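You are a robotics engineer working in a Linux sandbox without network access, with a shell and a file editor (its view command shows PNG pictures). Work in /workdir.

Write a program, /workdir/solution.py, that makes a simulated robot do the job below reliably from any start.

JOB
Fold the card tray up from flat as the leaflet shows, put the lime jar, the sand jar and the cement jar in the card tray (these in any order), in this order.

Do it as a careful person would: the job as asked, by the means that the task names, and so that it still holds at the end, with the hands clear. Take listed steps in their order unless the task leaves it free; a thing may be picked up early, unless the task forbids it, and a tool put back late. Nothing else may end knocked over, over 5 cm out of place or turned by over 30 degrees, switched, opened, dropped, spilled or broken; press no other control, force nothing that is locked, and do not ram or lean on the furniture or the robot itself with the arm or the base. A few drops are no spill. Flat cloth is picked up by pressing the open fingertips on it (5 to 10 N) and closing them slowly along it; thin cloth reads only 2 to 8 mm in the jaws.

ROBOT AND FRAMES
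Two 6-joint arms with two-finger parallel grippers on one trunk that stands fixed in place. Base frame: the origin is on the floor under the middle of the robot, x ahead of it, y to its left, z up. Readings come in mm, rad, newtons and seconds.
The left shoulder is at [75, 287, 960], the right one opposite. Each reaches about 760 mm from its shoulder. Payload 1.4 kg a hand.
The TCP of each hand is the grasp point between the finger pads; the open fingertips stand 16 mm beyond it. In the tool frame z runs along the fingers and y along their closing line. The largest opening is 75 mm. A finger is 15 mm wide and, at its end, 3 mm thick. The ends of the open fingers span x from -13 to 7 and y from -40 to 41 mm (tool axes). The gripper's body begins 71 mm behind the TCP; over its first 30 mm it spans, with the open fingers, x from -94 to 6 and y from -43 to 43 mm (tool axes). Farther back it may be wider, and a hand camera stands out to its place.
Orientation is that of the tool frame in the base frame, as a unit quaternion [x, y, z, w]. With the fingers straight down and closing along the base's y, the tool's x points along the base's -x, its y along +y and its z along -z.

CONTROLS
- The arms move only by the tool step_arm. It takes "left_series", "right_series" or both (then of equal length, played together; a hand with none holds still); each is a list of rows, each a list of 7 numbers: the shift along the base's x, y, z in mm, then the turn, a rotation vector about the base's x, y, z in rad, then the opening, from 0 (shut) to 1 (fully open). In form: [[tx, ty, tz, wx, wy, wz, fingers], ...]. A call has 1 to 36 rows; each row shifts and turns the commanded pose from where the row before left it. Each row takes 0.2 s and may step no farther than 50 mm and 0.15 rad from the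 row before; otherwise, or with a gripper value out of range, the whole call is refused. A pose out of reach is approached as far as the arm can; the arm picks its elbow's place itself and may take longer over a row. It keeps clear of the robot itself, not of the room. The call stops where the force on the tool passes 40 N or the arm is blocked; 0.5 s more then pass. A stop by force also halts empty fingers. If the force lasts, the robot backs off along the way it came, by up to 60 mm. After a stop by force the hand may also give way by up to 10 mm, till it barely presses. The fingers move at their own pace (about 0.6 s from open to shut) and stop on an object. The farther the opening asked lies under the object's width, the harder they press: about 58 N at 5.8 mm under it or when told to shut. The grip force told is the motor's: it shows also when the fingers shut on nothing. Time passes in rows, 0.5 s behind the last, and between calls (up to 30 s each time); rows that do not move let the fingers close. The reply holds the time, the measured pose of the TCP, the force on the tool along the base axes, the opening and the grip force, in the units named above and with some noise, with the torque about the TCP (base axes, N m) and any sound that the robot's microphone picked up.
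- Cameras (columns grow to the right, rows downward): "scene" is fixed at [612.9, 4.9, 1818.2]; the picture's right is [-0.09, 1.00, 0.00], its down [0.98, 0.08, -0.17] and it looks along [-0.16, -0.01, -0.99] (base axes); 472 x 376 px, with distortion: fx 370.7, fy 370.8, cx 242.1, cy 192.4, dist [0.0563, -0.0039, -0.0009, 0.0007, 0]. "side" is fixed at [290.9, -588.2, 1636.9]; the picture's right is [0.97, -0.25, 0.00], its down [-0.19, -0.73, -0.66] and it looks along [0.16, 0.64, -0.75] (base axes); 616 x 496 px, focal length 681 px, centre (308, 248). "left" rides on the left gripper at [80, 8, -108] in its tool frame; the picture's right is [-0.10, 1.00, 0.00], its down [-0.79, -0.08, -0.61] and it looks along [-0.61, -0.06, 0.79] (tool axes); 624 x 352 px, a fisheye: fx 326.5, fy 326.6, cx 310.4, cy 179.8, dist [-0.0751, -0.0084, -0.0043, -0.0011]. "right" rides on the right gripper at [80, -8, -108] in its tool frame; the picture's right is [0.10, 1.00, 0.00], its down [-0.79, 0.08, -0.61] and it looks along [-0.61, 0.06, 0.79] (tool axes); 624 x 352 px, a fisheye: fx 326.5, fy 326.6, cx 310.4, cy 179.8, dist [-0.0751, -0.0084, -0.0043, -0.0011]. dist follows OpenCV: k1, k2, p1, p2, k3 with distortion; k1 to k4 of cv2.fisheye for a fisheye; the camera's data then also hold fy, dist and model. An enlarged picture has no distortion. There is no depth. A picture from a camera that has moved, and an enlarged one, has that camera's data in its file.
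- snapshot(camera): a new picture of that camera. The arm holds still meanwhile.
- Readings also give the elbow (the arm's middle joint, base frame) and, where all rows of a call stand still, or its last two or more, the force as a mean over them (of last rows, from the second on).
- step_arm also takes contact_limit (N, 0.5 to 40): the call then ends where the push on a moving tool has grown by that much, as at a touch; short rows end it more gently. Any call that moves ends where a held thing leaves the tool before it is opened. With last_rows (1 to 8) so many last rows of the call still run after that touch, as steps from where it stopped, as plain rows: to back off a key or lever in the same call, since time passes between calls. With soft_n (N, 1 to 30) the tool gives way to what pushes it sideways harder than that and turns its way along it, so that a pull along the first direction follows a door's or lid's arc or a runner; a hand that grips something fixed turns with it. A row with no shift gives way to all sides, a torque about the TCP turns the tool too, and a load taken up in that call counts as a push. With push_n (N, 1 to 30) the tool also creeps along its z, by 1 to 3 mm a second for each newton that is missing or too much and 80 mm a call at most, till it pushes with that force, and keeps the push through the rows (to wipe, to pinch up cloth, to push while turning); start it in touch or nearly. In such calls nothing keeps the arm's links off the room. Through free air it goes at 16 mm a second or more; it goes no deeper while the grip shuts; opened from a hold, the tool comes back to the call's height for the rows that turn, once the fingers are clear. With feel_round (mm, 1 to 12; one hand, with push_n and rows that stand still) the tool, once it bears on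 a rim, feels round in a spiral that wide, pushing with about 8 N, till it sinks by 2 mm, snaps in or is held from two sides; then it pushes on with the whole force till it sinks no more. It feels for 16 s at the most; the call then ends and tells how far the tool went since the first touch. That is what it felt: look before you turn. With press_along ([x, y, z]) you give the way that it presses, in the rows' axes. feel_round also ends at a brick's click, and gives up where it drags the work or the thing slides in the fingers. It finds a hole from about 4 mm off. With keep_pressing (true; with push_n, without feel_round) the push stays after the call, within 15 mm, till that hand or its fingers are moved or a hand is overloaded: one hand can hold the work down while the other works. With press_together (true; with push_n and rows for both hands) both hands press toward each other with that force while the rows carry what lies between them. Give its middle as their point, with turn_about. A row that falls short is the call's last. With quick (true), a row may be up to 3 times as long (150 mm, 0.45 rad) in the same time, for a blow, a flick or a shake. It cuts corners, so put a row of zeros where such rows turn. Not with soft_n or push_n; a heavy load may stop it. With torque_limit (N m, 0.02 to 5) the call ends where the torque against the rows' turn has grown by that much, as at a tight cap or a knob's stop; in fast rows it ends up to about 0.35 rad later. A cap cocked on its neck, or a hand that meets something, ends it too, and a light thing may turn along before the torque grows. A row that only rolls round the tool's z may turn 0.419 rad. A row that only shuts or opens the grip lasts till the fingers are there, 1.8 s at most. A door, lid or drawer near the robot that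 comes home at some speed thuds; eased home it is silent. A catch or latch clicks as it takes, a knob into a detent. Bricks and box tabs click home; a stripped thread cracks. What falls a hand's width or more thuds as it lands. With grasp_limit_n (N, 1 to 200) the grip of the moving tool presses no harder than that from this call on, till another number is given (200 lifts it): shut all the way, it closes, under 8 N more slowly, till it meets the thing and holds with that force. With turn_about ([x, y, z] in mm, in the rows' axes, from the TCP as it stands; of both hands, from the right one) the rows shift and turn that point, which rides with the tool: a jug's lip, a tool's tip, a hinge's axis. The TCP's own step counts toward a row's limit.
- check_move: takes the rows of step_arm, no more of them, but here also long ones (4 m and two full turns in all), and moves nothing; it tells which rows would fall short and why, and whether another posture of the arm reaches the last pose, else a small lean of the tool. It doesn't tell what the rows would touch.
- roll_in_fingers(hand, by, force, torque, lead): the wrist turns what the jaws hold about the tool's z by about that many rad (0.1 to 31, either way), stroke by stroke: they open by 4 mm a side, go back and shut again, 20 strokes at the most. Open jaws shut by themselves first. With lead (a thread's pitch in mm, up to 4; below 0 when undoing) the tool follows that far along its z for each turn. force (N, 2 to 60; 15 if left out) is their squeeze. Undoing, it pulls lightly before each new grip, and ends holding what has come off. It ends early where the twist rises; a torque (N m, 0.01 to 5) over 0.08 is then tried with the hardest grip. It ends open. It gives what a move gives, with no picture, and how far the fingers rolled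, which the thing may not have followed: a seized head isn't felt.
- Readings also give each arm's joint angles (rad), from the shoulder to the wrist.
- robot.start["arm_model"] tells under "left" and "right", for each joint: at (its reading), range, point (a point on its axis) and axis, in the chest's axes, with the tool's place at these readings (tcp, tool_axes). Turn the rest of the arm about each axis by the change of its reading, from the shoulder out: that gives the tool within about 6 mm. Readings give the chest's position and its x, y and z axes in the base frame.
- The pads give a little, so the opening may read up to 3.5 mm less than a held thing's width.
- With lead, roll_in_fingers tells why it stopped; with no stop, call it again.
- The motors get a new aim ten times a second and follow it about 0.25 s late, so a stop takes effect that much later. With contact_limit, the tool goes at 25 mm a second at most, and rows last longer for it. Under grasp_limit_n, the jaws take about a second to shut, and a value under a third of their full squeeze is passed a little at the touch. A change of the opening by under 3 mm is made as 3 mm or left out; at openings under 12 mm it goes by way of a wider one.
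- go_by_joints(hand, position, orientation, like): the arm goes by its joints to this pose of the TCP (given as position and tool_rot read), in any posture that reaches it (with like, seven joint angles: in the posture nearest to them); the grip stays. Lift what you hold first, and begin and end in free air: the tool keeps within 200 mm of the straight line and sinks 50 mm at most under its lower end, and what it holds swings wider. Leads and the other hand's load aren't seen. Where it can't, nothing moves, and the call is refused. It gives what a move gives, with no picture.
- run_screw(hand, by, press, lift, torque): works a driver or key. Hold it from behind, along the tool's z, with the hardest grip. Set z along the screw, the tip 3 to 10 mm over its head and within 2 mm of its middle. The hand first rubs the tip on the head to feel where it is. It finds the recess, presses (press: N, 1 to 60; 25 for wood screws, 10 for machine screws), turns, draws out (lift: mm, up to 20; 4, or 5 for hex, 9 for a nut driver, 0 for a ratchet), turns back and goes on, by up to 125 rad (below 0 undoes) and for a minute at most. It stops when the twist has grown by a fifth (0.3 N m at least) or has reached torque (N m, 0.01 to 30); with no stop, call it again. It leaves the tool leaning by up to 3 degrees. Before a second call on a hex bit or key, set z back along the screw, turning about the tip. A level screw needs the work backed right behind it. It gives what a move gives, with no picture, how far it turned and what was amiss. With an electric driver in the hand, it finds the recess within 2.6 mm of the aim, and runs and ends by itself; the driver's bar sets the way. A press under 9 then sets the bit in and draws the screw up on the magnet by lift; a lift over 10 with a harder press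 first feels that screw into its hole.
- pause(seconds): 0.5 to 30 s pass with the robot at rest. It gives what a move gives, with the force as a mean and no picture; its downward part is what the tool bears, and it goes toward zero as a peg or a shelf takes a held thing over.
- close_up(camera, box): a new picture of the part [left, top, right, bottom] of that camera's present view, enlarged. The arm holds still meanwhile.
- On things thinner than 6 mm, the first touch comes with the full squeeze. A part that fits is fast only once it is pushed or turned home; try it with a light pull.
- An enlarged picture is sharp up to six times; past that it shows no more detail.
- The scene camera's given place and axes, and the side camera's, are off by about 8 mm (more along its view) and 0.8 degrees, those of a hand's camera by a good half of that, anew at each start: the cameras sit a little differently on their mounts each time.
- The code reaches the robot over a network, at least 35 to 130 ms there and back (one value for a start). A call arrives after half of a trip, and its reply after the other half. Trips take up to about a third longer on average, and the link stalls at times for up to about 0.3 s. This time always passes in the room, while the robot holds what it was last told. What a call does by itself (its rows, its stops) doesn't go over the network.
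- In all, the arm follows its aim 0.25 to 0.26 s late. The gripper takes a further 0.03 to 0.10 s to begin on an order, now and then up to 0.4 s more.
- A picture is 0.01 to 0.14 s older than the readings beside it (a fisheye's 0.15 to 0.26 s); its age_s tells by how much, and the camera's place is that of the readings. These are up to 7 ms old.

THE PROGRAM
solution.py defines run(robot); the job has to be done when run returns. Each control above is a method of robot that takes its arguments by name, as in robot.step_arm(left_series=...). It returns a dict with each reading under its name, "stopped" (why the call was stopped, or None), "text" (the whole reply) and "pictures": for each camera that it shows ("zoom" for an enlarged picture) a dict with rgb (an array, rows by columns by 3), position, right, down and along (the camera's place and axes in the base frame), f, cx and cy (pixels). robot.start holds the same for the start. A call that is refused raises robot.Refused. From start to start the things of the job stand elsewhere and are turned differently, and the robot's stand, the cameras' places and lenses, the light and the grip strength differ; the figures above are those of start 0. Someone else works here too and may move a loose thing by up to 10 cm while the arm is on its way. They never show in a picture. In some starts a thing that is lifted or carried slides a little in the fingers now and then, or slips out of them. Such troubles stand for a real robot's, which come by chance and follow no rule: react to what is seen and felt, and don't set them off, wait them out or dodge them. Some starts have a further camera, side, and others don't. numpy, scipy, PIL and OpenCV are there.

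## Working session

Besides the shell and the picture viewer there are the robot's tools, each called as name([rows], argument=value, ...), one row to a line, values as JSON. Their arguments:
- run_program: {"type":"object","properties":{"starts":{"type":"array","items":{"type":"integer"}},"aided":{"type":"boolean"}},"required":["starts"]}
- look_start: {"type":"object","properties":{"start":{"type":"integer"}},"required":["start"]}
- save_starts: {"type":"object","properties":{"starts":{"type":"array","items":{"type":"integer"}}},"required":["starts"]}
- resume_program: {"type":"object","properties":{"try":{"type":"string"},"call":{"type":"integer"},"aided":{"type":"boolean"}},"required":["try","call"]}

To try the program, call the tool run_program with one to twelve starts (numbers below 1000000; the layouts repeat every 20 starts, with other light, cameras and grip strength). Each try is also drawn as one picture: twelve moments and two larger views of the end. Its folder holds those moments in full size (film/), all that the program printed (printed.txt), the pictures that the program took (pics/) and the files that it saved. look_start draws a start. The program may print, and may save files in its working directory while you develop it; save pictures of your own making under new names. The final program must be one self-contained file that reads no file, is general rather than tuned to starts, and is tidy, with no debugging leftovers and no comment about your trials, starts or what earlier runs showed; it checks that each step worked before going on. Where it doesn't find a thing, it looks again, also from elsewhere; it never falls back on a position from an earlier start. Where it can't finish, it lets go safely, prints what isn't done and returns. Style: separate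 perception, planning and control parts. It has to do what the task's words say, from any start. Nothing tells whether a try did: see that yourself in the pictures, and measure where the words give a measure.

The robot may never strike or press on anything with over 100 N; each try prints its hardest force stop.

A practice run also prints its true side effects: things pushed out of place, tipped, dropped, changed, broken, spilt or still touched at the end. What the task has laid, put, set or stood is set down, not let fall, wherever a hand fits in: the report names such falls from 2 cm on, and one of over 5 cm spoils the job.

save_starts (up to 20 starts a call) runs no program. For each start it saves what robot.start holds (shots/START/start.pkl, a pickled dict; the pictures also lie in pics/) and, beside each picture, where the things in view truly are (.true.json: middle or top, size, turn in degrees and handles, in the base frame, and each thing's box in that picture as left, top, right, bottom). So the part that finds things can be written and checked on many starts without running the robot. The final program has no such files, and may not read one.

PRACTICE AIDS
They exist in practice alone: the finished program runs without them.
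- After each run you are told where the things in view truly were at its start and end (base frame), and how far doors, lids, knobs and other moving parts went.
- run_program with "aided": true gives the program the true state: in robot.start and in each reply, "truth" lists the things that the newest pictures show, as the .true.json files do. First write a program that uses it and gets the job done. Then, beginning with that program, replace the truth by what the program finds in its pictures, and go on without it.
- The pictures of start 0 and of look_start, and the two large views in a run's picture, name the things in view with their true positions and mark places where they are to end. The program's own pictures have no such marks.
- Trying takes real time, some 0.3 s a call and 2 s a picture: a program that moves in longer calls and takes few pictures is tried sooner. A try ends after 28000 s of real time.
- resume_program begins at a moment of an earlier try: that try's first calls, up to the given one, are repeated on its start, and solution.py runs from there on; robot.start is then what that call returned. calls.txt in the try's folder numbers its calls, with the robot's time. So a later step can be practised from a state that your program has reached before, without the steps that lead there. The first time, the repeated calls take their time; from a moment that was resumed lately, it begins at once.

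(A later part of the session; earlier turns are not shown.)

```bash
cd /workdir && cat src/a_base.py src/b_see.py
```

```text
"""Fold a roll-end card tray up from its flat blank and stand three jars in it.

Lengths are in mm, forces in N, moments in N m and angles in degrees (joint angles in rad).
The tray's frame lies on the table under the middle of its floor: u runs across the tray, away
from the robot, and v along it, to the robot's left. su = +1 names the back wall and -1 the front
wall; sv = +1 names the left end and -1 the right end.
"""
import re
from dataclasses import dataclass, field, replace
from itertools import product

import cv2
import numpy as np
from scipy.optimize import least_squares
from scipy.spatial.transform import Rotation


class Trouble(Exception):
    """A step did not go as planned."""


# ======================================================================================
# Geometry
# ======================================================================================

TABLE = 740.0
U, V, Z = np.eye(3)
DOWN = np.diag([-1.0, 1.0, -1.0])
norm = np.linalg.norm


def sind(angle):
    return np.sin(np.radians(angle))


def cosd(angle):
    return np.cos(np.radians(angle))


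def rotation(vector):
    return cv2.Rodrigues(np.array(vector, float))[0]


def rotation_vector(matrix):
    return Rotation.from_matrix(matrix).as_rotvec()


def turn(axis, angle):
    return rotation(axis * np.radians(angle))


def squared_up(matrix):
    left, _, right = np.linalg.svd(np.array(matrix, float))
    return left @ right


class Frame:
    """A rigid placement; calling it takes points from its own axes to the outer ones."""

    def __init__(self, pos=(0, 0, 0), rot=np.eye(3)):
        self.pos, self.rot = np.array(pos, float), rot

    def __call__(self, points):
        return np.asarray(points, float) @ self.rot.T + self.pos

    def __matmul__(self, other):
        return Frame(self(other.pos), self.rot @ other.rot)

    def inverse(self):
        return Frame(-self.pos @ self.rot, self.rot.T)

    def nudged(self, change):
        """Shifted by change[:3] and turned about its origin by change[3:] degrees."""
        return Frame(self.pos + change[:3], rotation(np.radians(change[3:])) @ self.rot)

    @staticmethod
    def hinged(point, rot):
        return Frame(point - rot @ point, rot)

    @staticmethod
    def on_table(x, y, yaw=0.0):
        return Frame((x, y, TABLE), turn(Z, yaw))


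# ======================================================================================
# Models of the tray and of the arms
# ======================================================================================

CARD = 3.0
WALL_HINGE, WALL_HEIGHT = 66.5, 58.0
EAR_HINGE, END_WALL = 105.0, 106.5
FLAP_END = 231.6
JAR_RADIUS, JAR_HEIGHT, LID_HEIGHT, DISH_FLOOR = 22.5, 66.0, 12.0, 4.0


def cut_panels():
    """Name -> (parent, hinge point, hinge axis, corners on the flat blank), parents first."""
    def strip(near, near_half, far, far_half):
        return np.array([(near_half, near), (far_half, far), (-far_half, far), (-near_half, near)])

    panels = {'floor': (None, None, None, strip(-108.5, WALL_HINGE, 108.5, WALL_HINGE))}
    for su in (1, -1):
        panels['wall', su] = ('floor', (su * WALL_HINGE, 0), -su * V,
                              strip(WALL_HINGE, 105.9, 124.4, 105.9)[:, ::-1] * (su, 1))
    ear = np.array([(70, EAR_HINGE), (122.4, EAR_HINGE), (120, 143), (107, 167.4), (70, 167.4)])
    for sv in (1, -1):
        for su in (1, -1):
            panels['ear', su, sv] = (('wall', su), (0, sv * EAR_HINGE), sv * U, ear * (su, sv))
        parent = 'floor'
        for part, shape in (('outer', (108.5, 68, 166.5, 68)), ('top', (166.5, 64, 173, 64)),
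                            ('inner', (173, 63.8, 229, 60.8))):
            panels[part, sv] = (parent, (0, sv * shape[0]), sv * U, strip(*shape) * (1, sv))
            parent = (part, sv)
    return panels


def rim_points(panels, spacing=5.0):
    """Points round every panel, with their directions along the rim and their panels' numbers."""
    points, tangents, owners = [], [], []
    for number, (_, _, _, corners) in enumerate(panels.values()):
        for a, b in zip(corners, np.roll(corners, -1, 0)):
            count = max(1, round(norm(b - a) / spacing))
            points += [(*(a + (b - a) * (k + 0.5) / count), CARD / 2) for k in range(count)]
            tangents += [(*(b - a) / norm(b - a), 0)] * count
            owners += [number] * count
    return np.array(points), np.array(tangents), np.array(owners)


PANELS = cut_panels()
RIM, RIM_TANGENT, RIM_OWNER = rim_points(PANELS)


FLAT, RAISED, CURLED, SUNK, HOME = (0, 0, 0), (45, 18, 1), (50, 48, 60), (15, 45, 58), (90, 81, 99)


def flap_folds(sv, state):
    """The three creases of an end flap that is in one of the states above."""
    return {(part, sv): angle for part, angle in zip(('outer', 'top', 'inner'), state)}


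def ear_folds(sv, angle):
    return {('ear', su, sv): angle for su in (1, -1)}


@dataclass(frozen=True)
class Tray:
    """Where the tray lies, how far each of its creases is folded, and which ends have clicked shut."""
    x: float
    y: float
    yaw: float = 0.0
    folds: dict = field(default_factory=dict)
    closed: tuple = ()

    @property
    def frame(self):
        return Frame.on_table(self.x, self.y, self.yaw)

    @property
    def loose_creases(self):
        return [name for name in self.folds if name[0] == 'wall' or name[-1] not in self.closed]

    def distance_to(self, other):
        return np.hypot(self.x - other.x, self.y - other.y)

    def fold(self, *name):
        return self.folds.get(name, 0.0)

    def folded(self, changes):
        return replace(self, folds={**self.folds, **changes})

    def with_end_closed(self, sv):
        return replace(self.folded({**flap_folds(sv, HOME), **ear_folds(sv, 90)}), closed=(*self.closed, sv))

    def panel_frames(self):
        frames = {'floor': self.frame}
        for name, (parent, point, axis, _) in PANELS.items():
            if parent:
                crease = Frame.hinged(np.array([*point, CARD / 2]), turn(axis, self.fold(*name)))
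                frames[name] = frames[parent] @ crease
        return list(frames.values())

    def place(self, points, owners):
        """Points of the flat blank, carried to where their panels now are."""
        frames = self.panel_frames()
        rot, pos = np.array([f.rot for f in frames]), np.array([f.pos for f in frames])
        return np.einsum('nij,...nj->...ni', rot[owners], points) + pos[owners]


def stands(jar):
    """A jar's frame lies in the middle of its foot, with z toward its lid."""
    return jar.rot[2, 2] > 0.5


def middle(jar):
    return jar(JAR_HEIGHT / 2 * Z)


class ArmModel:
    """An arm's kinematics, with its joints' give and the errors that calibration finds."""
    JOINTS = [0, 1, 3, 4, 5, 6]
    LINK_MASS = np.array([0, 1.4, 0.98, 0.47, 0.4, 0.75])
    STIFFNESS = np.array([80, 80, 80, 10, 10, 10.0])
    FLEX = np.radians([0.13, 0.06, 0.14, 0.35, 0.42, 0.3])
    STICKING = np.radians([0.15, 0.38, 0.33, 0.22, 0.26, 0.23])
    # Errors, six each: joint zeros, camera mount, sag per N m, shoulder mount, backlash.
    USUAL_ERRORS = np.array([[0] * 6, [0] * 6, [0, 0, 0.3, 0.5, 0.3, 0.1], [0] * 6, [0] * 6])
    ERROR_SPREAD = np.array([[2] * 6, [5, 5, 5, 0.4, 0.4, 0.4], [0.01, 0.05, 0.1, 0.2, 0.3, 0.1],
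                             [15, 15, 10, 1, 1, 1], [0.15] * 6])

    def __init__(self, start, hand):
        model = start['arm_model'][hand]
        chest = Frame(start['chest position'], np.array(start['chest axes'], float).T)
        self.zero = np.array(model['at'])[self.JOINTS]
        self.low, self.high = np.array(model['range'], float)[self.JOINTS].T
        self.low[2] = max(self.low[2], np.radians(22))  # short of the stretched elbow
        self.points = chest(np.array(model['point'])[self.JOINTS])
        axes = np.array(model['axis'])[self.JOINTS] @ chest.rot.T
        self.axes = axes / norm(axes, axis=1, keepdims=True)
        self.tool = chest @ Frame(model['tcp'], squared_up(np.transpose(model['tool_axes'])))
        tool = Frame(start[hand + '_position'],
                     Rotation.from_quat(start[hand + '_tool_rot']).as_matrix())
        self.mount = tool.inverse() @ camera_frame(start['pictures'][hand])
        self.errors = self.USUAL_ERRORS.copy()

    def chain(self, q):
        """The tool's frame as the robot reads it, and each joint's place and axis."""
        link, points, axes = Frame(), [], []
        for point, axis, angle in zip(self.points, self.axes, q - self.zero):
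            points.append(link(point))
            axes.append(link.rot @ axis)
            link = link @ Frame.hinged(point, rotation(axis * angle))
        return link @ self.tool, np.array(points), np.array(axes)

    def weight_torques(self, q):
        tool, points, axes = self.chain(q)
        centres = np.r_[points[1:2], (points[1:5] + points[2:6]) / 2, [tool((-40, 0, -100))]]
        levers = [self.LINK_MASS[i:] @ (centres[i:] - points[i]) for i in range(6)]
        return -9.81e-3 * np.cross(axes, levers)[:, 2]

    def true_tool(self, q, errors=None, torques=None, heading=0):
        zeros, _, sag, shoulder, backlash = self.errors if errors is None else errors
        torques = self.weight_torques(q) if torques is None else torques
        tool = self.chain(q + np.radians(zeros + sag * torques + backlash * heading))[0]
        origin = Frame(self.points[0])
        return origin.nudged(shoulder) @ origin.inverse() @ tool

    def true_mount(self, errors=None):
        return self.mount.nudged((self.errors if errors is None else errors)[1])

    def solve(self, target, q):
        """Joint angles near q that truly bring the tool nearest to target, and by how much they miss."""
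        for _ in range(40):
            now = self.true_tool(q)
            miss = np.r_[target.pos - now.pos, 200 * rotation_vector(target.rot @ now.rot.T)]
            if norm(miss) < 0.03:
                break
            tool, points, axes = self.chain(q)
            jacobian = np.r_[np.cross(axes, tool.pos - points).T, 200 * axes.T]
            pull = jacobian.T @ miss
            jacobian[:, np.where(pull > 0, q >= self.high, q <= self.low)] = 0
            step = np.linalg.solve(jacobian.T @ jacobian + 25 * np.eye(6), jacobian.T @ miss)
            q = np.clip(q + step / max(1, np.abs(step).max() / 0.4), self.low, self.high)
        return q, norm(miss)


# ======================================================================================
# Perception
# ======================================================================================

def camera_frame(picture):
    axes = np.transpose([picture['right'], picture['down'], picture['along']])
    return Frame(picture['position'], squared_up(axes))


class View:
    """A picture, its lens, and the frame from which it was truly taken."""
    DARK, CARD_WARMTH = 0.55, 0.124

    def __init__(self, picture, frame=None):
        self.frame = frame or camera_frame(picture)
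        self.model, self.dist = picture.get('model'), picture.get('dist')
        self.focal = np.array([picture['f'], picture.get('fy', picture['f'])])
        self.centre = np.array([picture['cx'], picture['cy']])
        self.rgb = np.asarray(picture['rgb'], np.float32)
        smooth = cv2.GaussianBlur(self.rgb, (0, 0), 0.8)
        self.grey = smooth.mean(-1)
        self.warmth = (smooth[..., 0] - smooth[..., 2]) / (smooth.sum(-1) + 30)
        # Card is +1, the table -1, and the robot's dark parts, which may hide either, are 0.
        lit = self.grey > self.DARK * np.percentile(self.grey, 85)
        table = np.percentile(self.warmth[self.grey >= np.percentile(self.grey, 75)], 25)
        cardness = np.clip((self.warmth - table - self.CARD_WARMTH / 2) / 0.04, -1, 1)
        self.cardness = np.where(lit | (cardness > 0), cardness, 0).astype(np.float32)

    def through_lens(self, local):
        x, y, depth = np.moveaxis(local, -1, 0)
        if self.model == 'fisheye':
            radius = np.hypot(x, y) + 1e-9
            angle = np.arctan2(radius, depth)
            bend = np.polyval([*self.dist[::-1], 1], np.minimum(angle, 1.25) ** 2)
            x, y = x * angle * bend / radius, y * angle * bend / radius
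        else:
            x, y = x / depth, y / depth
            if self.model == 'radial':
                k1, k2, p1, p2, k3 = self.dist
                r2 = x * x + y * y
                bend = np.polyval([k3, k2, k1, 1], r2)
                x, y = (x * bend + 2 * p1 * x * y + p2 * (r2 + 2 * x * x),
                        y * bend + p1 * (r2 + 2 * y * y) + 2 * p2 * x * y)
        return np.stack([x, y], -1) * self.focal + self.centre

    def pixels(self, points, frame=None):
        return self.through_lens((frame or self.frame).inverse()(points))

    @staticmethod
    def read(image, pixels, outside=np.nan):
        flat = pixels.reshape(-1, pixels.shape[-2], 2).astype(np.float32)
        values = cv2.remap(image, flat, None, cv2.INTER_LINEAR, borderValue=(outside,) * 3)
        return values.reshape(pixels.shape[:-1] + image.shape[2:])


def rim_faces():
    return RIM + np.array([-CARD / 2 * Z, CARD / 2 * Z])[:, None]


def silhouette(view, tray):
    """The mask of what the tray covers in this view."""
    mask = np.zeros(view.grey.shape, np.uint8)
    for face in view.pixels(tray.place(rim_faces(), RIM_OWNER)):
        for number in range(len(PANELS)):
            corners = np.round(face[RIM_OWNER == number] * 16).astype(np.int32)
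            cv2.fillPoly(mask, [corners], 1, shift=4)
    return cv2.morphologyEx(mask, cv2.MORPH_CLOSE, np.ones((7, 7), np.uint8))


def contour(view, tray):
    """The rim points that stand out against the background: points on the blank, their panels,
    their pixels and the outward normals in the picture."""
    faces = rim_faces()
    pixels = view.pixels(tray.place(faces, RIM_OWNER))
    along = view.pixels(tray.place(faces[0] + RIM_TANGENT, RIM_OWNER)) - pixels[0]
    normals = along[:, ::-1] * (1, -1) / (norm(along, axis=1, keepdims=True) + 1e-9)
    mask = silhouette(view, tray).astype(np.float32)
    found = []
    for outward in (normals, -normals):
        face = (((pixels[1] - pixels[0]) * outward).sum(1) > 0).astype(int)
        index = np.arange(len(RIM))
        spots = pixels[face, index]
        beyond = view.read(mask, spots + np.array([2.0, 6.0])[:, None, None] * outward, 0)
        free = np.flatnonzero(beyond.max(0) < 0.5)
        found.append((faces[face, index][free], RIM_OWNER[free], spots[free], outward[free]))
    return [np.concatenate(part) for part in zip(*found)]


def search_place(view, tray, span, swing):
    """The tray's best place within span mm and swing degrees, on a coarse and then a fine grid."""
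    for step, yaw_step in ((16.0, 6.0), (4.0, 1.5))[span < 16:]:
        points, owners, _, normals = contour(view, tray)
        points, normals = tray.place(points, owners)[::2], normals[::2]
        slopes = [((view.pixels(points + axis) - view.pixels(points)) * normals).sum(1)
                  for axis in (U, V)]
        outward = np.transpose([*slopes, np.zeros(len(points))])
        outward *= step / (norm(outward, axis=1, keepdims=True) + 1e-9)
        inside, outside = tray.frame.inverse()([points - outward, points + outward])
        shifts = np.arange(-round(span / step), round(span / step) + 1) * step
        grid = np.array(list(product(shifts, shifts, [0])))
        choices = []
        for change in np.arange(-round(swing / yaw_step), round(swing / yaw_step) + 1) * yaw_step:
            frame = replace(tray, yaw=tray.yaw + change).frame
            card, ground = (view.read(view.cardness, view.pixels(frame(side) + grid[:, None]), 0)
                            for side in (inside, outside))
            scores = (card - ground).sum(1) - 0.01 * (norm(grid, axis=1) + abs(change))
            choices.append((scores.max(), *grid[scores.argmax(), :2], change))
        _, dx, dy, change = max(choices)
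        tray = replace(tray, x=tray.x + dx, y=tray.y + dy, yaw=tray.yaw + change)
        span, swing = step, yaw_step
    return tray


def search_fold(view, tray, name, angles):
    """The tray with this crease at whichever of the angles covers the card in the picture best."""
    expected = tray.fold(*name)

    def score(angle):
        covered = view.cardness[silhouette(view, tray.folded({name: angle})) > 0].sum()
        return covered - 1.5 * abs(angle - expected)

    return tray.folded({name: float(max(angles, key=score))})


@dataclass
class Edges:
    """Rim points of the blank, each with the edge in the picture that it belongs to."""
    points: np.ndarray
    owners: np.ndarray
    pixels: np.ndarray
    normals: np.ndarray
    looked_for: int

    def misfit(self, view, tray, frame=None):
        placed = view.pixels(tray.place(self.points, self.owners), frame)
        return ((placed - self.pixels) * self.normals).sum(1)

    def only(self, keep):
        return Edges(self.points[keep], self.owners[keep], self.pixels[keep], self.normals[keep],
                     self.looked_for)


def match_edges(view, tray, reach):
    """Looks across the tray's contour, up to reach pixels, for the step from card to table."""
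    points, owners, spots, normals = contour(view, tray)
    offsets = np.arange(-reach - 2, reach + 2.1, 0.5)
    lines = spots[:, None] + offsets[None, :, None] * normals[:, None]
    warmth, grey = view.read(view.warmth, lines), view.read(view.grey, lines)
    drops = np.nan_to_num(warmth[:, :-8] - warmth[:, 8:])
    drops[~(grey[:, 8:] > 0.75 * grey[:, :-8])] = 0
    rows = np.arange(len(points))[:, None]
    window = np.clip(drops.argmax(1)[:, None] + np.arange(-1, 10), 0, len(offsets) - 1)
    weights = np.maximum(0, -np.diff(np.nan_to_num(warmth[rows, window]))) ** 2 + 1e-12
    offset = (weights * (offsets[window[:, :-1]] + 0.25)).sum(1) / weights.sum(1)
    in_sight = np.abs(view.read(view.cardness, lines[:, [0, -1]], 0)).min(1) > 0.3
    edges = Edges(points, owners, spots + offset[:, None] * normals, normals, int(in_sight.sum()))
    return edges.only(drops.max(1) > 0.045)


def fit_edges(view, tray, place_spread, camera_spread, fold_spread=None, reaches=(10, 5, 3, 3)):
    """Adjusts the tray's place, the camera's frame and the named creases to the edges in the
    picture, each within about its spread. Gives the tray and the edges that agree with it."""
    names = list(fold_spread or {})
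    spread = np.r_[place_spread, camera_spread, [fold_spread[name] for name in names]]
    first_tray, first_frame = tray, view.frame

    def adjusted(scaled):
        change = scaled * spread
        folds = {name: first_tray.fold(*name) + step for name, step in zip(names, change[9:])}
        x, y, yaw = change[:3] + (first_tray.x, first_tray.y, first_tray.yaw)
        return replace(first_tray.folded(folds), x=x, y=y, yaw=yaw), first_frame.nudged(change[3:9])

    scaled = np.zeros(len(spread))
    for reach in reaches:
        edges = match_edges(view, tray, reach)
        scale = max(0.6, reach / 5)

        def residuals(values):
            misfit = edges.misfit(view, *adjusted(values))
            softened = np.sign(misfit) * scale * np.sqrt(np.log1p((misfit / scale) ** 2))
            return np.r_[softened, values]

        scaled = least_squares(residuals, scaled, method='lm', xtol=1e-3, ftol=1e-3).x
        tray, view.frame = adjusted(scaled)
    return tray, edges.only(np.abs(edges.misfit(view, tray)) < 1.5)
```

```bash
cd /workdir && cat src/c_see2.py
```

```text
def find_tray(view, guesses, span, creases):
    """The tray, as the best of these guesses fits within span mm of its place, or None. creases
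    names those that may have changed, each with the angles to try."""
    frame, fits = view.frame, []
    for guess in guesses:
        view.frame = frame
        tray = search_place(view, guess, span, swing=span / 8)
        for name, angles in creases.items():
            tray = search_fold(view, tray, name, angles)
        fold_spread = {name: 4.0 for name in [*tray.loose_creases, *creases]}
        tray, edges = fit_edges(view, tray, (10, 10, 3), (0, 0, 1.5, 0.2, 0.2, 0), fold_spread)
        enough = 0.6 if tray.distance_to(guess) > 10 else 0.45
        if len(edges.points) >= max(25, enough * edges.looked_for):
            fits.append((2 * len(edges.points) - edges.looked_for, tray))
    return max(fits, key=lambda fit: fit[0])[1] if fits else None


def find_fingertips(views, model):
    """The open fingertips in the hand's camera: their places on the tool and their pixels.
    They are the only dark thing there that stays put in all the views."""
    steady = np.median([view.rgb.max(-1) for view in views], 0).astype(np.float32)
    tips, zoom = np.array([[6, -39.3, 15.5], [6, 39.3, 15.5]]), 8
    pixels = []
    for expected in views[0].pixels(tips, model.mount):
        left, top = expected.astype(int) - 40
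        patch = cv2.resize(steady[top:top + 90, left:left + 80], None, fx=zoom, fy=zoom,
                           interpolation=cv2.INTER_CUBIC)
        dark = (patch < np.percentile(patch, (8, 65)).mean()).astype(np.uint8)
        _, labels, stats, _ = cv2.connectedComponentsWithStats(dark)
        rows, columns = np.nonzero(labels == 1 + stats[1:, cv2.CC_STAT_AREA].argmax())
        column = columns[rows < rows.min() + 2.5 * zoom].mean() + 0.5
        pixels.append((left + column / zoom - 0.5, top + rows.min() / zoom - 0.5))
    plausible = norm(np.array(pixels) - views[0].pixels(tips, model.mount), axis=1) < 25
    return tips[plausible], np.array(pixels)[plausible]


@dataclass
class Sighting:
    """The flat blank's edges as a hand's camera saw them at these joint angles."""
    view: View
    edges: Edges
    q: np.ndarray
    heading: np.ndarray


def fit_arm(model, tray, sightings, fingertips=None):
    """Sets the model's errors so that it explains the sightings; gives the misfit in pixels."""
    torques = [model.weight_torques(seen.q) for seen in sightings]
    points = [tray.place(seen.edges.points, seen.edges.owners) for seen in sightings]

    def errors_of(scaled):
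        return model.USUAL_ERRORS + scaled.reshape(5, 6) * model.ERROR_SPREAD

    def misfits(errors):
        mount = model.true_mount(errors)
        for seen, torque, placed in zip(sightings, torques, points):
            frame = model.true_tool(seen.q, errors, torque, seen.heading) @ mount
            yield ((seen.view.pixels(placed, frame) - seen.edges.pixels) * seen.edges.normals).sum(1)

    def residuals(scaled):
        errors = errors_of(scaled)
        parts = [0.4 * misfit for misfit in misfits(errors)] + [scaled]
        if fingertips is not None:
            placed = sightings[0].view.pixels(fingertips[0], model.true_mount(errors))
            parts.append((placed - fingertips[1]).ravel() / 0.15)
        return np.concatenate(parts)

    start = ((model.errors - model.USUAL_ERRORS) / model.ERROR_SPREAD).ravel()
    model.errors = errors_of(least_squares(residuals, start, method='lm', ftol=1e-4).x)
    return np.array([np.sqrt(np.mean(misfit ** 2)) for misfit in misfits(model.errors)])


def from_above(view, image, xs, ys, height):
    """The image as a map of the level plane at this height over the table; rows run along x."""
    grid = np.stack(np.meshgrid(xs, ys, [TABLE + height], indexing='ij'), -1)[:, :, 0]
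    return view.read(image, view.pixels(grid))


# Each lid's log(red / green) and log(green / blue), beyond those of the table.
LID_COLOURS = {'lime': (0.62, 0.06), 'sand': (0.14, 0.62), 'cement': (-0.24, -0.29)}
SPOKES = np.array([(cosd(angle), sind(angle), 0) for angle in range(0, 360, 6)])
LID = Frame((JAR_HEIGHT - LID_HEIGHT / 2) * Z)
STANDING, LEANING, LYING = (30, 30, 2, 0, 0, 0), (30, 30, 1, 8, 8, 0), (30, 30, 0.3, 0, 0, 10)
LID_GRID = np.mgrid[-32:33:2, -32:33:2].transpose(1, 2, 0)


def lid_likeness(view, name):
    """About 1 where the picture has this lid's colour, and 0 on the table and on card."""
    colour = -np.diff(np.log(cv2.GaussianBlur(view.rgb, (0, 0), 0.5) + 8))
    colour -= np.median(colour[view.grey >= np.percentile(view.grey, 75)], 0)
    a, b = np.divide(LID_COLOURS[name], norm(LID_COLOURS[name]) ** 2)
    return np.fmax(0, colour @ (a, b) - 1.2 * np.abs(colour @ (-b, a))).astype(np.float32)


def jar_outline(view, jar, low, high):
    """The outline of a jar's part between two heights: points on the jar, their pixels and the
    outward normals in the picture. An end that is only grazed shows no clear rim."""
    eye = jar.inverse()(view.frame.pos)
    facing = SPOKES @ eye > JAR_RADIUS
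    parts = [(JAR_RADIUS * spoke + height * Z, Z, spoke)
             for spoke in SPOKES[facing != np.roll(facing, 1)] for height in np.arange(low + 2, high, 2)]
    for height, end, end_shows in ((high, Z, eye[2] > high), (low, -Z, eye[2] < low == 0)):
        if not end_shows or abs(eye[2] - height) > 0.6 * norm(eye[:2]):
            parts += [(JAR_RADIUS * spoke + height * Z, np.cross(Z, spoke), end if shows else spoke)
                      for spoke, shows in zip(SPOKES, facing) if shows != end_shows]
    points, tangents, outward = np.transpose(parts, (1, 0, 2))
    pixels = view.pixels(jar(points))
    along, out = (view.pixels(jar(points + step)) - pixels for step in (tangents, outward))
    normals, lengths = along[:, ::-1] * (1, -1), norm(along, axis=1)
    normals *= (np.sign((normals * out).sum(1)) / (lengths + 1e-9))[:, None]
    keep = lengths > 0.4 * lengths.max()
    return points[keep], pixels[keep], normals[keep]


def fit_lid(view, likeness, guess, spread):
    """Fits a jar's frame to its lid's outline, within about spread (three shifts, three turns) of
    the guess; the colour may bleed a little. Gives it and the share of that outline which fits."""
    def adjusted(scaled):
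        return (guess @ LID).nudged(scaled[:6] * spread) @ LID.inverse()

    scaled = np.zeros(7)
    for reach in (0.45, 0.3, 0.2, 0.15):
        points, spots, normals = jar_outline(view, adjusted(scaled), JAR_HEIGHT - LID_HEIGHT, JAR_HEIGHT)
        size = np.ptp(spots, axis=0).max() / 2
        offsets = np.linspace(-1, 1, 41) * (reach * size + 2)
        values = view.read(likeness, spots[:, None] + offsets[:, None] * normals[:, None])
        drops = np.fmax(0, values[:, :-1] - values[:, 1:])
        drops *= np.abs(offsets[:-1] - offsets[drops.argmax(1), None]) < 2
        weights, clear = drops ** 2 + 1e-12, drops.sum(1) > 0.2
        edge = spots + normals * (weights @ (offsets[:-1] + offsets[1:]) / 2 / weights.sum(1))[:, None]

        def residuals(values):
            misfit = ((view.pixels(adjusted(values)(points)) - edge) * normals).sum(1)
            return np.r_[(misfit + 0.15 * values[6]) * clear, values]

        fit = least_squares(residuals, scaled, loss='soft_l1', xtol=1e-3)
        scaled = fit.x
    return adjusted(scaled), np.mean(clear & (np.abs(fit.fun[:-7]) < 1 + size / 40))


def body_contrast(view, jar):
    """From 0 to 1, how clearly the picture has an edge all round the jar's glass."""
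    _, spots, normals = jar_outline(view, jar, 0, JAR_HEIGHT - LID_HEIGHT)
    offsets = np.linspace(-0.08, 0.08, 9) * np.ptp(spots, axis=0).max()
    grey = np.log(view.read(view.grey, spots[:, None] + offsets[:, None] * normals[:, None]) + 8)
    return np.clip(np.nan_to_num(np.ptp(grey, axis=1)) / 0.12, 0, 1).mean()


def best_match(view, likeness, near, span, level, shapes):
    """Of these shapes, given by how far each point of LID_GRID lies outside them, the one that the
    picture shows best at this level: its number and its place."""
    xs, ys = (np.arange(at - span, at + span, 2.0) for at in near[:2])
    plan, matches = np.nan_to_num(from_above(view, likeness, xs, ys, level)), []
    for beyond in shapes:
        inside, around = beyond < -1, (3 < beyond) & (beyond < 9)
        matches.append(cv2.filter2D(plan, -1, inside / inside.sum() - 0.5 * around / around.sum()))
    number, row, column = np.unravel_index(np.argmax(matches), np.shape(matches))
    return number, xs[row], ys[column]


def find_standing_jar(view, name, near, span, spread=STANDING):
    """A jar that leans is given as upright under its lid."""
    likeness = lid_likeness(view, name)
    _, x, y = best_match(view, likeness, near, span, 64, [norm(LID_GRID, axis=-1) - JAR_RADIUS])
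    jar, share = fit_lid(view, likeness, Frame((x, y, TABLE + DISH_FLOOR)), spread)
    foot = jar(LID.pos) - LID.pos
    fits = share > 0.6 and abs(foot[2] - TABLE - DISH_FLOOR) < 15 and jar.rot[2, 2] > cosd(40)
    return Frame(foot) if fits else None


def find_lying_jar(view, name, near, span):
    """From above its lid is a bar; the glass lies on whichever side of that has the clearer outline."""
    likeness, turns = lid_likeness(view, name), [turn(Z, yaw) for yaw in range(0, 180, 15)]
    bars = [(np.abs(LID_GRID @ rot[:2, :2]) - (LID_HEIGHT / 2, JAR_RADIUS)).max(-1) for rot in turns]
    number, x, y = best_match(view, likeness, near, span, 34, bars)
    lids = [Frame((x, y, TABLE + JAR_RADIUS + 1), turn(Z, half) @ turns[number] @ turn(V, 90))
            for half in (0, 180)]
    jars, shares = zip(*[fit_lid(view, likeness, lid @ LID.inverse(), LYING) for lid in lids])
    return max(jars, key=lambda jar: body_contrast(view, jar)) if max(shares) > 0.78 else None


def find_jar(view, name, near, span):
    """The frame of the jar with this lid, within span mm of near, or None."""
    return find_standing_jar(view, name, near, span) or find_lying_jar(view, name, near, span)


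def find_jar_again(view, name, jar):
    """Seen at a slant, standing and lying lids look alike, so the jar is taken to be as it was."""
    if stands(jar):
        return (find_standing_jar(view, name, jar.pos, 140)
                or find_standing_jar(view, name, jar.pos, 140, LEANING))
    jar, share = fit_lid(view, lid_likeness(view, name), jar, LYING)
    return jar if share > 0.45 else None


def find_clutter(view, tray, jars):
    """The points behind the flat blank, apart from the jars' dish, where the table is not bare."""
    xs, ys = np.arange(tray.x, 640, 2.0), np.arange(-150, 560, 2.0)
    grey = np.log(cv2.GaussianBlur(from_above(view, view.grey, xs, ys, 0), (0, 0), 1.2) + 5)
    slope = np.hypot(*np.gradient(grey))
    rows, columns = np.nonzero(slope > 0.015)
    points = np.c_[xs[rows], ys[columns]]
    on_blank = np.abs(tray.frame.inverse()(np.c_[points, np.zeros(len(points))])[:, :2])
    apart = (on_blank > (WALL_HINGE + WALL_HEIGHT + 14, FLAP_END + 14)).any(1)
    for jar in jars:
        apart &= norm(points - jar.pos[:2], axis=1) > 95
    return points[apart]
```

```bash
cd /workdir && cat src/d_plan.py
```

```text
# ======================================================================================
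# Planning (aims are in the tray's frame unless said otherwise)
# ======================================================================================

NOTHING = np.zeros(3)
FULLY_OPEN = 75.0
HAND_AT = {1: 'left', -1: 'right'}
HAND_CORNERS = np.array([(-94, -65, -71), (-94, 65, -71), (6, -65, -71), (6, 65, -71),
                         (102, 0, -108), (-44, 0, -240)])
TRUNK_FRONT = 165.0
BASE = Frame()
CARRYING = 85.0


@dataclass(frozen=True)
class Aim:
    """Where the fingertips are to be and what they are to bear down with. finger picks the tip
    on the tool's +y or -y side, or 0 for their middle. grip, if given, is the opening to ask
    for while the jaws are expected to stand at width."""
    tip: np.ndarray
    rot: np.ndarray
    width: float = 0.0
    force: np.ndarray = field(default_factory=NOTHING.copy)
    moment: np.ndarray = field(default_factory=NOTHING.copy)
    finger: int = 0
    grip: float = None

    @property
    def offset(self):
        return np.array([-1, self.finger * self.width / 2, 16])

    @property
    def tool(self):
        return Frame(self.tip - self.rot @ self.offset, self.rot)

    @property
    def holding(self):
        return self.but(grip=0.0)

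    def but(self, **changes):
        return replace(self, **changes)

    def shifted(self, shift):
        return self.but(tip=self.tip + shift)

    def backed(self, distance):
        return self.shifted(-distance * self.rot[:, 2])

    def for_finger(self, finger):
        return self.shifted(self.rot[:, 1] * (finger - self.finger) * self.width / 2).but(finger=finger)

    def placed(self, frame):
        return self.but(tip=frame(self.tip), rot=frame.rot @ self.rot,
                        force=frame.rot @ self.force, moment=frame.rot @ self.moment)

    def way_to(self, goal, step, turn_step):
        """Evenly spaced aims from this one to goal."""
        here = self.for_finger(goal.finger)
        twist = rotation_vector(goal.rot @ here.rot.T)
        count = int(np.ceil(max(1, norm(goal.tip - here.tip) / step, norm(twist) / turn_step,
                                norm(goal.force - here.force) / 2.5,
                                abs(goal.finger * (goal.width - here.width)) / 8) - 1e-6))
        return [goal.but(rot=rotation(twist * share) @ here.rot,
                         **{name: getattr(here, name) * (1 - share) + getattr(goal, name) * share
                            for name in ('tip', 'width', 'force', 'moment')})
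                for share in np.arange(1, count + 1) / count]


def posture_for(model, aims, frame, q):
    """The joint angles at the last of these aims, or None if the arm can't take one of them."""
    for aim in aims:
        tool = aim.placed(frame).tool
        q, miss = model.solve(tool, q)
        room = np.minimum(q - model.low, model.high - q).min()
        if miss > 1 or room < 0.03 or tool(HAND_CORNERS)[:, 0].min() < TRUNK_FRONT:
            return None
    return q


def park_aim(sv):
    """Out of the scene camera's way, in the base frame."""
    return Aim(np.array([270, 470 if sv > 0 else -420, 985.0]), DOWN, FULLY_OPEN)


def searching_aims(sv):
    """High over this hand's half of the table, in the base frame."""
    return [Aim(np.array([x, sv * y, TABLE + 210]), turn(V, 10) @ DOWN, FULLY_OPEN)
            for x, y in ((310, 20), (300, 170), (420, 170))]


def across(sv, tilt, lean=0.0):
    """Jaws that close across the tray, for the hand at end sv: tilted out over that end, with
    its camera outside, and leaning toward the robot."""
    return turn(V, -lean) @ turn(U, -sv * tilt) @ turn(Z, -sv * 90) @ DOWN


def calibration_aims(model, sv, tray, q, count=12):
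    """Varied postures from which this hand's camera sees the flat blank."""
    choices = []
    for roll, lean, tilt, distance, v in product((-80, -40, 0, 40, 80), (-25, -5, 15), (-5, 15, 35),
                                                 (220, 310), (-20 * sv, 90 * sv)):
        rot = turn(U, -sv * tilt) @ turn(V, lean) @ turn(Z, roll) @ DOWN
        tip = v * V - rot @ (np.array([-0.42, 0, 0.9]) * distance + model.mount.pos - 16 * Z)
        aim = Aim(tip, rot, FULLY_OPEN)
        extent = np.r_[[tip], aim.tool(HAND_CORNERS)]
        looks_down = (rot @ model.mount.rot)[2, 2] < -0.5
        if looks_down and extent[:, 2].min() > 100 and extent[:, 0].max() < 170:
            posture = posture_for(model, [aim], tray.frame, q)
            if posture is not None:
                choices.append((aim, posture))
    if len(choices) < 6:
        raise Trouble('the blank is out of sight of the hand')
    picked = [min(choices, key=lambda choice: norm(choice[1] - q))]
    for _ in range(min(count, len(choices)) - 1):
        picked.append(max(choices, key=lambda choice: min(norm(choice[1] - p) for _, p in picked)))
    tour = []
    while picked:
        aim, q = picked.pop(int(np.argmin([norm(posture - q) for _, posture in picked])))
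        tour.append(aim)
    return tour


@dataclass
class Bench:
    """What bounds the tray's place on the table."""
    nearest_x: float
    clutter: np.ndarray
    jar_places: list

    def spot(self, x, y, jar_gap, overhang=0.0):
        """The free place nearest to (x, y), with the tray's middle jar_gap left of the jars."""
        x = max(x, self.nearest_x - overhang)
        y = max([y] + [foot[1] + jar_gap for foot in self.jar_places if abs(foot[0] - x) < 160])
        in_line = np.sort(self.clutter[np.abs(self.clutter[:, 1] - y) < FLAP_END, 0])
        if len(in_line) > 30:
            x = min(x, in_line[30] - WALL_HINGE - 22)
        return x, y


def look_aim(sv, u=0.0):
    """A hand over its own end of the tray, with the whole tray before its camera."""
    return Aim(np.array([u, sv * 190, 135.0]), across(sv, 10), FULLY_OPEN)


WATCH_AIM = Aim(np.array([-20, 310, 160.0]), across(1, 22), FULLY_OPEN)


class Pry:
    """Lifting a long wall off the table: one fingertip pins its crease, the other one closes
    on its edge, and the hand tilts inward about the first."""
    OPEN, LANDING, CREASE = 70.0, 59.0, 67.0

    def __init__(self, su, angle=0.0, dip=4.0):
        """dip is the outward tilt that brings the outer fingertip down on the table."""
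        self.su, self.angle, self.dip = su, angle, dip
        self.press = np.interp(angle, (5, 30), (19, 14)) - 2 * (su < 0)
        self.span = WALL_HEIGHT * cosd(angle) + CARD / 2 * sind(angle) - 3

    def aim(self, u, tilt=None, width=OPEN, press=0.0, drag=0.0, height=0.0):
        rot = turn(V, self.su * (self.dip if tilt is None else -tilt)) @ across(1, 0)
        return Aim(np.array([self.su * u, 0, CARD + height]), rot, width,
                   np.array([-self.su * drag, 0, -press]), finger=-int(np.sign(rot[0, 1] * self.su)))

    def hover(self, height):
        return self.aim(self.LANDING, height=height)

    def overview(self):
        return self.aim(self.LANDING, 8, height=110)

    def extremes(self):
        return [self.overview(), self.hover(45), self.clamp()[-1], wall_grip(self.su, 110).shifted(self.su * 12 * U)]

    def land(self):
        return [self.hover(4)] + [self.aim(self.LANDING, press=press) for press in (2, self.press)]

    def clamp(self):
        width = self.span - (2.5 if self.angle < 5 else 5)
        return [self.aim(self.LANDING + creep, width=w, press=self.press)
                for w, creep in zip(np.linspace(self.OPEN, width, 6)[1:], (0, 1, 3, 5, 8))]

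    def lift(self):
        """A flat wall would slip out of jaws that follow it, so they only squeeze a raised one."""
        top, grip = (30, None) if self.angle < 5 else (38, 0.0)
        return [self.aim(self.CREASE, tilt, self.clamp()[-1].width,
                         np.interp(tilt, (20, 30, 40), (22, 15, 11)),
                         np.interp(tilt, (20, 40), (2, 0))).but(grip=grip)
                for tilt in np.r_[-self.dip, 2:top:5, top]]

    def let_go(self):
        return [self.lift()[-1].but(width=self.OPEN, force=-5 * Z, grip=None),
                self.aim(self.CREASE, -3, press=3)]

    def gather(self, start, press):
        """From about 30 degrees on, shutting the jaws is enough to stand the wall up."""
        return [self.aim(self.LANDING + 3, width=width, press=np.interp(width, (50, 62), (press, self.press)))
                for width in np.linspace(max(start - 4, 18), 18, 1 + int(abs(start - 20) / 4))]


def wall_grip(su, height, tilt=0.0, press=0.0, moment=0.0, v=0.0, rot=across(1, 0)):
    """Shut jaws on a long wall at this height up it, folding it inward by tilt from upright.
    They press down enough that the moment doesn't tip the tray."""
    fold = turn(V, -su * tilt)
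    tip = np.array([su * WALL_HINGE, v, CARD / 2]) + fold @ (height * Z)
    return Aim(tip, fold @ rot, 0.0, -(press + moment / (2e-3 * WALL_HINGE)) * Z, -su * moment * V)


def overfold_aims(su, height, top):
    """Card keeps only about two thirds of a fold, so a wall is folded far past upright."""
    return [wall_grip(su, height, tilt, 3, moment)
            for tilt, moment in ((0, 0.3), (top / 2, 0.65), (top - 18, 0.9), (top, 0.9))]


def hold_aim(sv, tilt=0.0, press=14.0):
    """The hand that holds the front wall, at its far part, while end sv is made up."""
    return wall_grip(-1, 7.5, tilt, press, v=-sv * 80, rot=across(-sv, 15))


def ear_aims(su, sv, wall_angle, top=156):
    """Shut fingers sweep an ear round its crease, and back out: (above, sweep, retreat)."""
    def aim(angle, height=32.0, push=1.0):
        radius = np.interp(angle, (50, 90), (48, 42))
        flank = np.interp(angle, (70, 110), (9.5, -9.5))
        u = WALL_HINGE + 45 * cosd(wall_angle) - radius * sind(angle) + flank
        v = EAR_HINGE + radius * cosd(angle) + 14
        return Aim(np.array([su * u, sv * v, height]), across(sv, 30, 3), 0.0,
                   -push * np.array([su * cosd(angle), sv * sind(angle), 0]))

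    return ([aim(-35, 110, 0), aim(-35, 70, 0)],
            [aim(-35, push=0)] + [aim(angle) for angle in np.linspace(-15, top, 12)],
            [aim(top - 25, push=0), aim(top - 50, push=0), aim(top - 75, 37, 0), aim(top - 75, 90, 0)])


def along(sv, finger, v, z, tilt, width, inward=0.0, up=0.0, u=-4.0):
    """Jaws that close along the tray at end sv; finger is 1 for the outer tip, -1 for the inner."""
    rot = turn(U, -sv * tilt) @ turn(V, -18) @ DOWN
    return Aim(np.array([u, sv * v, z]), rot, width, np.array([0, -sv * inward, up]), finger=finger * sv)


def scoop_aims(sv):
    """The outer finger goes under the lifted end flap: (above, under)."""
    def aim(v, z, tilt):
        return along(sv, 1, v, z, tilt, FULLY_OPEN, u=-25)

    return [aim(244, 100, 22), aim(244, 28, 22)], [aim(242, 11, 22), aim(215, 11, 28), aim(215, 14, 28)]


def raise_aims(sv):
    """It swings the flap up and creases the wall top, on a wide arc: (arc, retreat)."""
    arc = ((208, 37, 27, 75, 1.0, 0.8, -25), (191, 63, 25, 75, 1.2, 0.7, -20),
           (167, 82, 25, 75, 1.4, 0.5, -15), (140, 90, 25, 75, 1.6, 0, -10),
           (115, 90, 25, 75, 1.8, 0, -8), (95, 87, 25, 60, 2.2, -1, -8), (78, 80, 25, 50, 2, -3, -8))
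    retreat = ((100, 95, 25, 60), (135, 100, 25, 75), (180, 105, 25, 75), (190, 150, 25, 75))
    return [along(sv, 1, *row) for row in arc], [along(sv, 1, *row, u=-8) for row in retreat]


def upright_aims(sv):
    """Shut fingers push the back wall upright from behind: (above, push, retreat)."""
    def aim(u, z, push=0.0):
        return Aim(np.array([u, sv * 92, z]), across(sv, 35, 8), 0.0, -push * U)

    return ([aim(80, 130), aim(100, 78)], [aim(100, 42), aim(75, 42, 1.2)],
            [aim(92, 42), aim(92, 78), aim(80, 130)])


def roll_aims(sv, tray):
    """The inner finger rolls the flap over the ears and down the inside: (above, roll). A flap
    that is curled already would sink under it, so then the outer finger stands it up first."""
    down = [along(sv, -1, *row) for row in ((71, 62, 12, 52, 1, -5), (72, 44, 4, 44, 0, -4),
            (76, 28, 0, 37, -1, -3), (85, 18, 0, 28, -1, -2), (95, 15, 0, 17, 0, -1))]
    if tray.fold('inner', sv) > 35:
        under = ((225, 110, 45, 75), (225, 30, 45, 75), (190, 10, 48, 75), (150, 12, 48, 75, 0.5),
                 (128, 24, 45, 75, 1.5), (116, 34, 36, 72, 2.5))
        aims = [along(sv, 1, *row) for row in under]
        return aims[:2], aims[2:] + down
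    inner = tray.frame.inverse() @ tray.panel_frames()[list(PANELS).index(('inner', sv))]
    _, v, z = inner((0, sv * FLAP_END, 0))
    behind = max(abs(v), 160) + 18
    over = ((behind + 5, 140, 25, 56), (behind, np.clip(z - 8, 72, 92), 25, 56), (150, 90, 25, 56, 1, 0),
            (125, 92, 25, 56, 1.5, 0), (97, 90, 25, 56, 2.2, -1.2), (76, 82, 22, 56, 2.2, -3.5))
    aims = [along(sv, -1, *row) for row in over]
    return aims[:2], aims[2:] + down


def seat_aims(sv, gap):
    """Jaws that only just pinch the doubled end wall slide down it, and draw its tabs into their slots."""
    pinch, down = along(sv, 0, END_WALL, 20, 0, 16.0).but(grip=gap), -11 * Z
    return [pinch] * 4 + [pinch.shifted(down).but(force=-18 * Z)] * 4 + [pinch.shifted(down + 3 * Z)]


SLOTS = [(-6, 50), (16, 0), (-6, -50), *product((-22, 26, 2), range(70, -71, -10))]
FINGER = np.array([(x, 2.3 - z / 20, z) for z in range(16, -72, -4) for x in np.arange(7, z * 0.93 - 29, -4)])
HAND_BODY = np.array([*product(range(-94, 7, 10), range(-45, 46, 10), (-71, -86, -101)),
                      *product(range(22, 103, 10), range(-30, 31, 10), (-90, -108, -126))])


def clearance(aim, tray, jars):
    """How far the hand, at this aim in the base frame, keeps from the tray's walls and the jars,
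    and its body from the table."""
    fingers = [(FINGER + aim.width / 2 * V) * (1, side, 1) for side in (1, -1)]
    points = aim.tool(np.concatenate([HAND_BODY, *fingers]))
    u, v, z = tray.frame.inverse()(points).T
    off_wall = np.abs(np.maximum(np.abs(u) - WALL_HINGE, np.abs(v) - END_WALL)) - 4
    gaps = [z[:len(HAND_BODY)].min() - 14, np.maximum(off_wall, z - WALL_HEIGHT - 4).min()]
    for jar in jars:
        x, y, z = jar.inverse()(points).T
        gaps.append(np.maximum(np.hypot(x, y) - JAR_RADIUS, np.maximum(z - JAR_HEIGHT, -z)).min() - 2)
    return min(gaps)


def in_tray(jar, tray):
    return (np.abs(tray.frame.inverse()(middle(jar))[:2]) < (WALL_HINGE, END_WALL)).all()


def next_jar(jars, tray, set_down, mishaps):
    """The name of the jar to take next, or None. A jar that lies in the tray has to make room, and
    one that came to stand there without being set down is set down afresh. A jar that has given
    trouble twice lets the others go first."""
    def urgency(name):
        jar = jars[name]
        return mishaps.count(name) // 2, not in_tray(jar, tray), not stands(jar), norm(jar.pos - tray.frame.pos)

    return min([name for name, jar in jars.items()
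                if not (name in set_down and stands(jar) and in_tray(jar, tray))], key=urgency, default=None)


@dataclass
class Transfer:
    """How a jar is moved. The fingers come down at entry and shut at grasp, both in the jar's
    frame; the jar is carried lift mm high, and its frame ends at target."""
    entry: Aim
    grasp: Aim
    lift: float
    target: Frame


def jar_grasps(jar):
    """(roll, aim) in the jar's frame, the handiest first. A lying jar is best taken from over its
    lid, for then the hand can turn it upright."""
    if stands(jar):
        height = JAR_HEIGHT - LID_HEIGHT
        ways = list(product((15, 0, 28, 38), (45, 90, 0, 68, 22, -25, -50, -80)))
    else:
        height = 40
        ways = [way for tilt in (50, 57, 64, 71, 90, 105, 120) for way in ((-tilt, 180), (tilt, 0))]
    for tilt, roll in ways:
        rot = turn(Z, roll) @ turn(V, -tilt) @ DOWN
        yield roll, Aim(height * Z + 12 * rot[:, 2], rot, 68.0)


def jar_targets(jar, others, tray, places, shoulder):
    """Free places for the jar's frame, the best first. A standing jar goes to a slot of the tray. A
    lying one is stood up at one of these places, near enough to upright that it rights itself, or
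    else laid there with its lid toward the shoulder, from where it can be stood up."""
    if stands(jar):
        targets, others = [tray.frame @ Frame((*slot, CARD)) for slot in SLOTS], [jar, *others]
    else:
        targets = [Frame(place + JAR_RADIUS * sind(lean) * Z, turn(Z, yaw) @ turn(V, lean))
                   for place, lean, yaw in product([*places, middle(jar) - JAR_RADIUS * Z], (8, 18),
                                                   range(0, 360, 30))]
        for yaw, place in product((10, 35, -20, 60, -45, 85, -70), places):
            x, y, _ = shoulder - place
            rot = turn(Z, np.degrees(np.arctan2(y, x)) + yaw) @ turn(V, 90)
            targets.append(Frame(place + JAR_RADIUS * Z - JAR_HEIGHT / 2 * rot[:, 2], rot))
    return [target for target in targets
            if all(norm((middle(target) - middle(other))[:2]) > 2 * JAR_RADIUS + 4 for other in others)]


def roomiest_entry(grasp, jar, others, tray):
    """The grasp, shifted as little as will do to one side, and the room that the hand has there."""
    entries = [grasp.shifted(aside * grasp.rot[:, 1]) for aside in (0, 6, -6, 12, -12, 17, -17)]
    rooms = np.minimum(6, [clearance(entry.placed(jar), tray, others) for entry in entries])
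    best = np.argmax(rooms - np.arange(len(entries)) / 2)
    return entries[best], rooms[best] - best / 10


def plan_transfer(model, q, jar, others, tray, places):
    """Of the transfers that the arm can make, the one with the most room, then the best target."""
    lift = CARRYING if stands(jar) else CARRYING + 20
    outward, takes = (jar.pos - model.points[0]) * (1, 1, 0), []
    for spare, (roll, grasp) in product((20, 0), jar_grasps(jar)):
        entry, room = roomiest_entry(grasp, jar, others, tray)
        beyond = Frame(spare * outward / norm(outward)) @ jar
        way = [entry.backed(75).placed(beyond), entry.placed(beyond), grasp.placed(beyond).shifted(lift * Z)]
        holding = posture_for(model, way, BASE, q) if room > -2.5 else None
        if holding is not None:
            takes.append((room, entry, grasp, roll, way[-1], holding))
    choices = sorted(product(jar_targets(jar, others, tray, places, model.points[0]), takes),
                     key=lambda pair: (pair[1][0] < 2, not stands(pair[0]), -pair[1][0]))
    for target, (_, entry, grasp, roll, lifted, holding) in choices:
        target = target @ Frame(rot=turn(Z, (90 - roll) * stands(jar)))
        put = grasp.but(width=64.0).placed(target)
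        way = [*lifted.way_to(put.shifted(lift * Z), 100, 0.5), put]
        if clearance(put, tray, others) > 1 and posture_for(model, way, BASE, holding) is not None:
            return Transfer(entry, grasp, lift, target)
    raise Trouble('no grasp reaches this jar')
```

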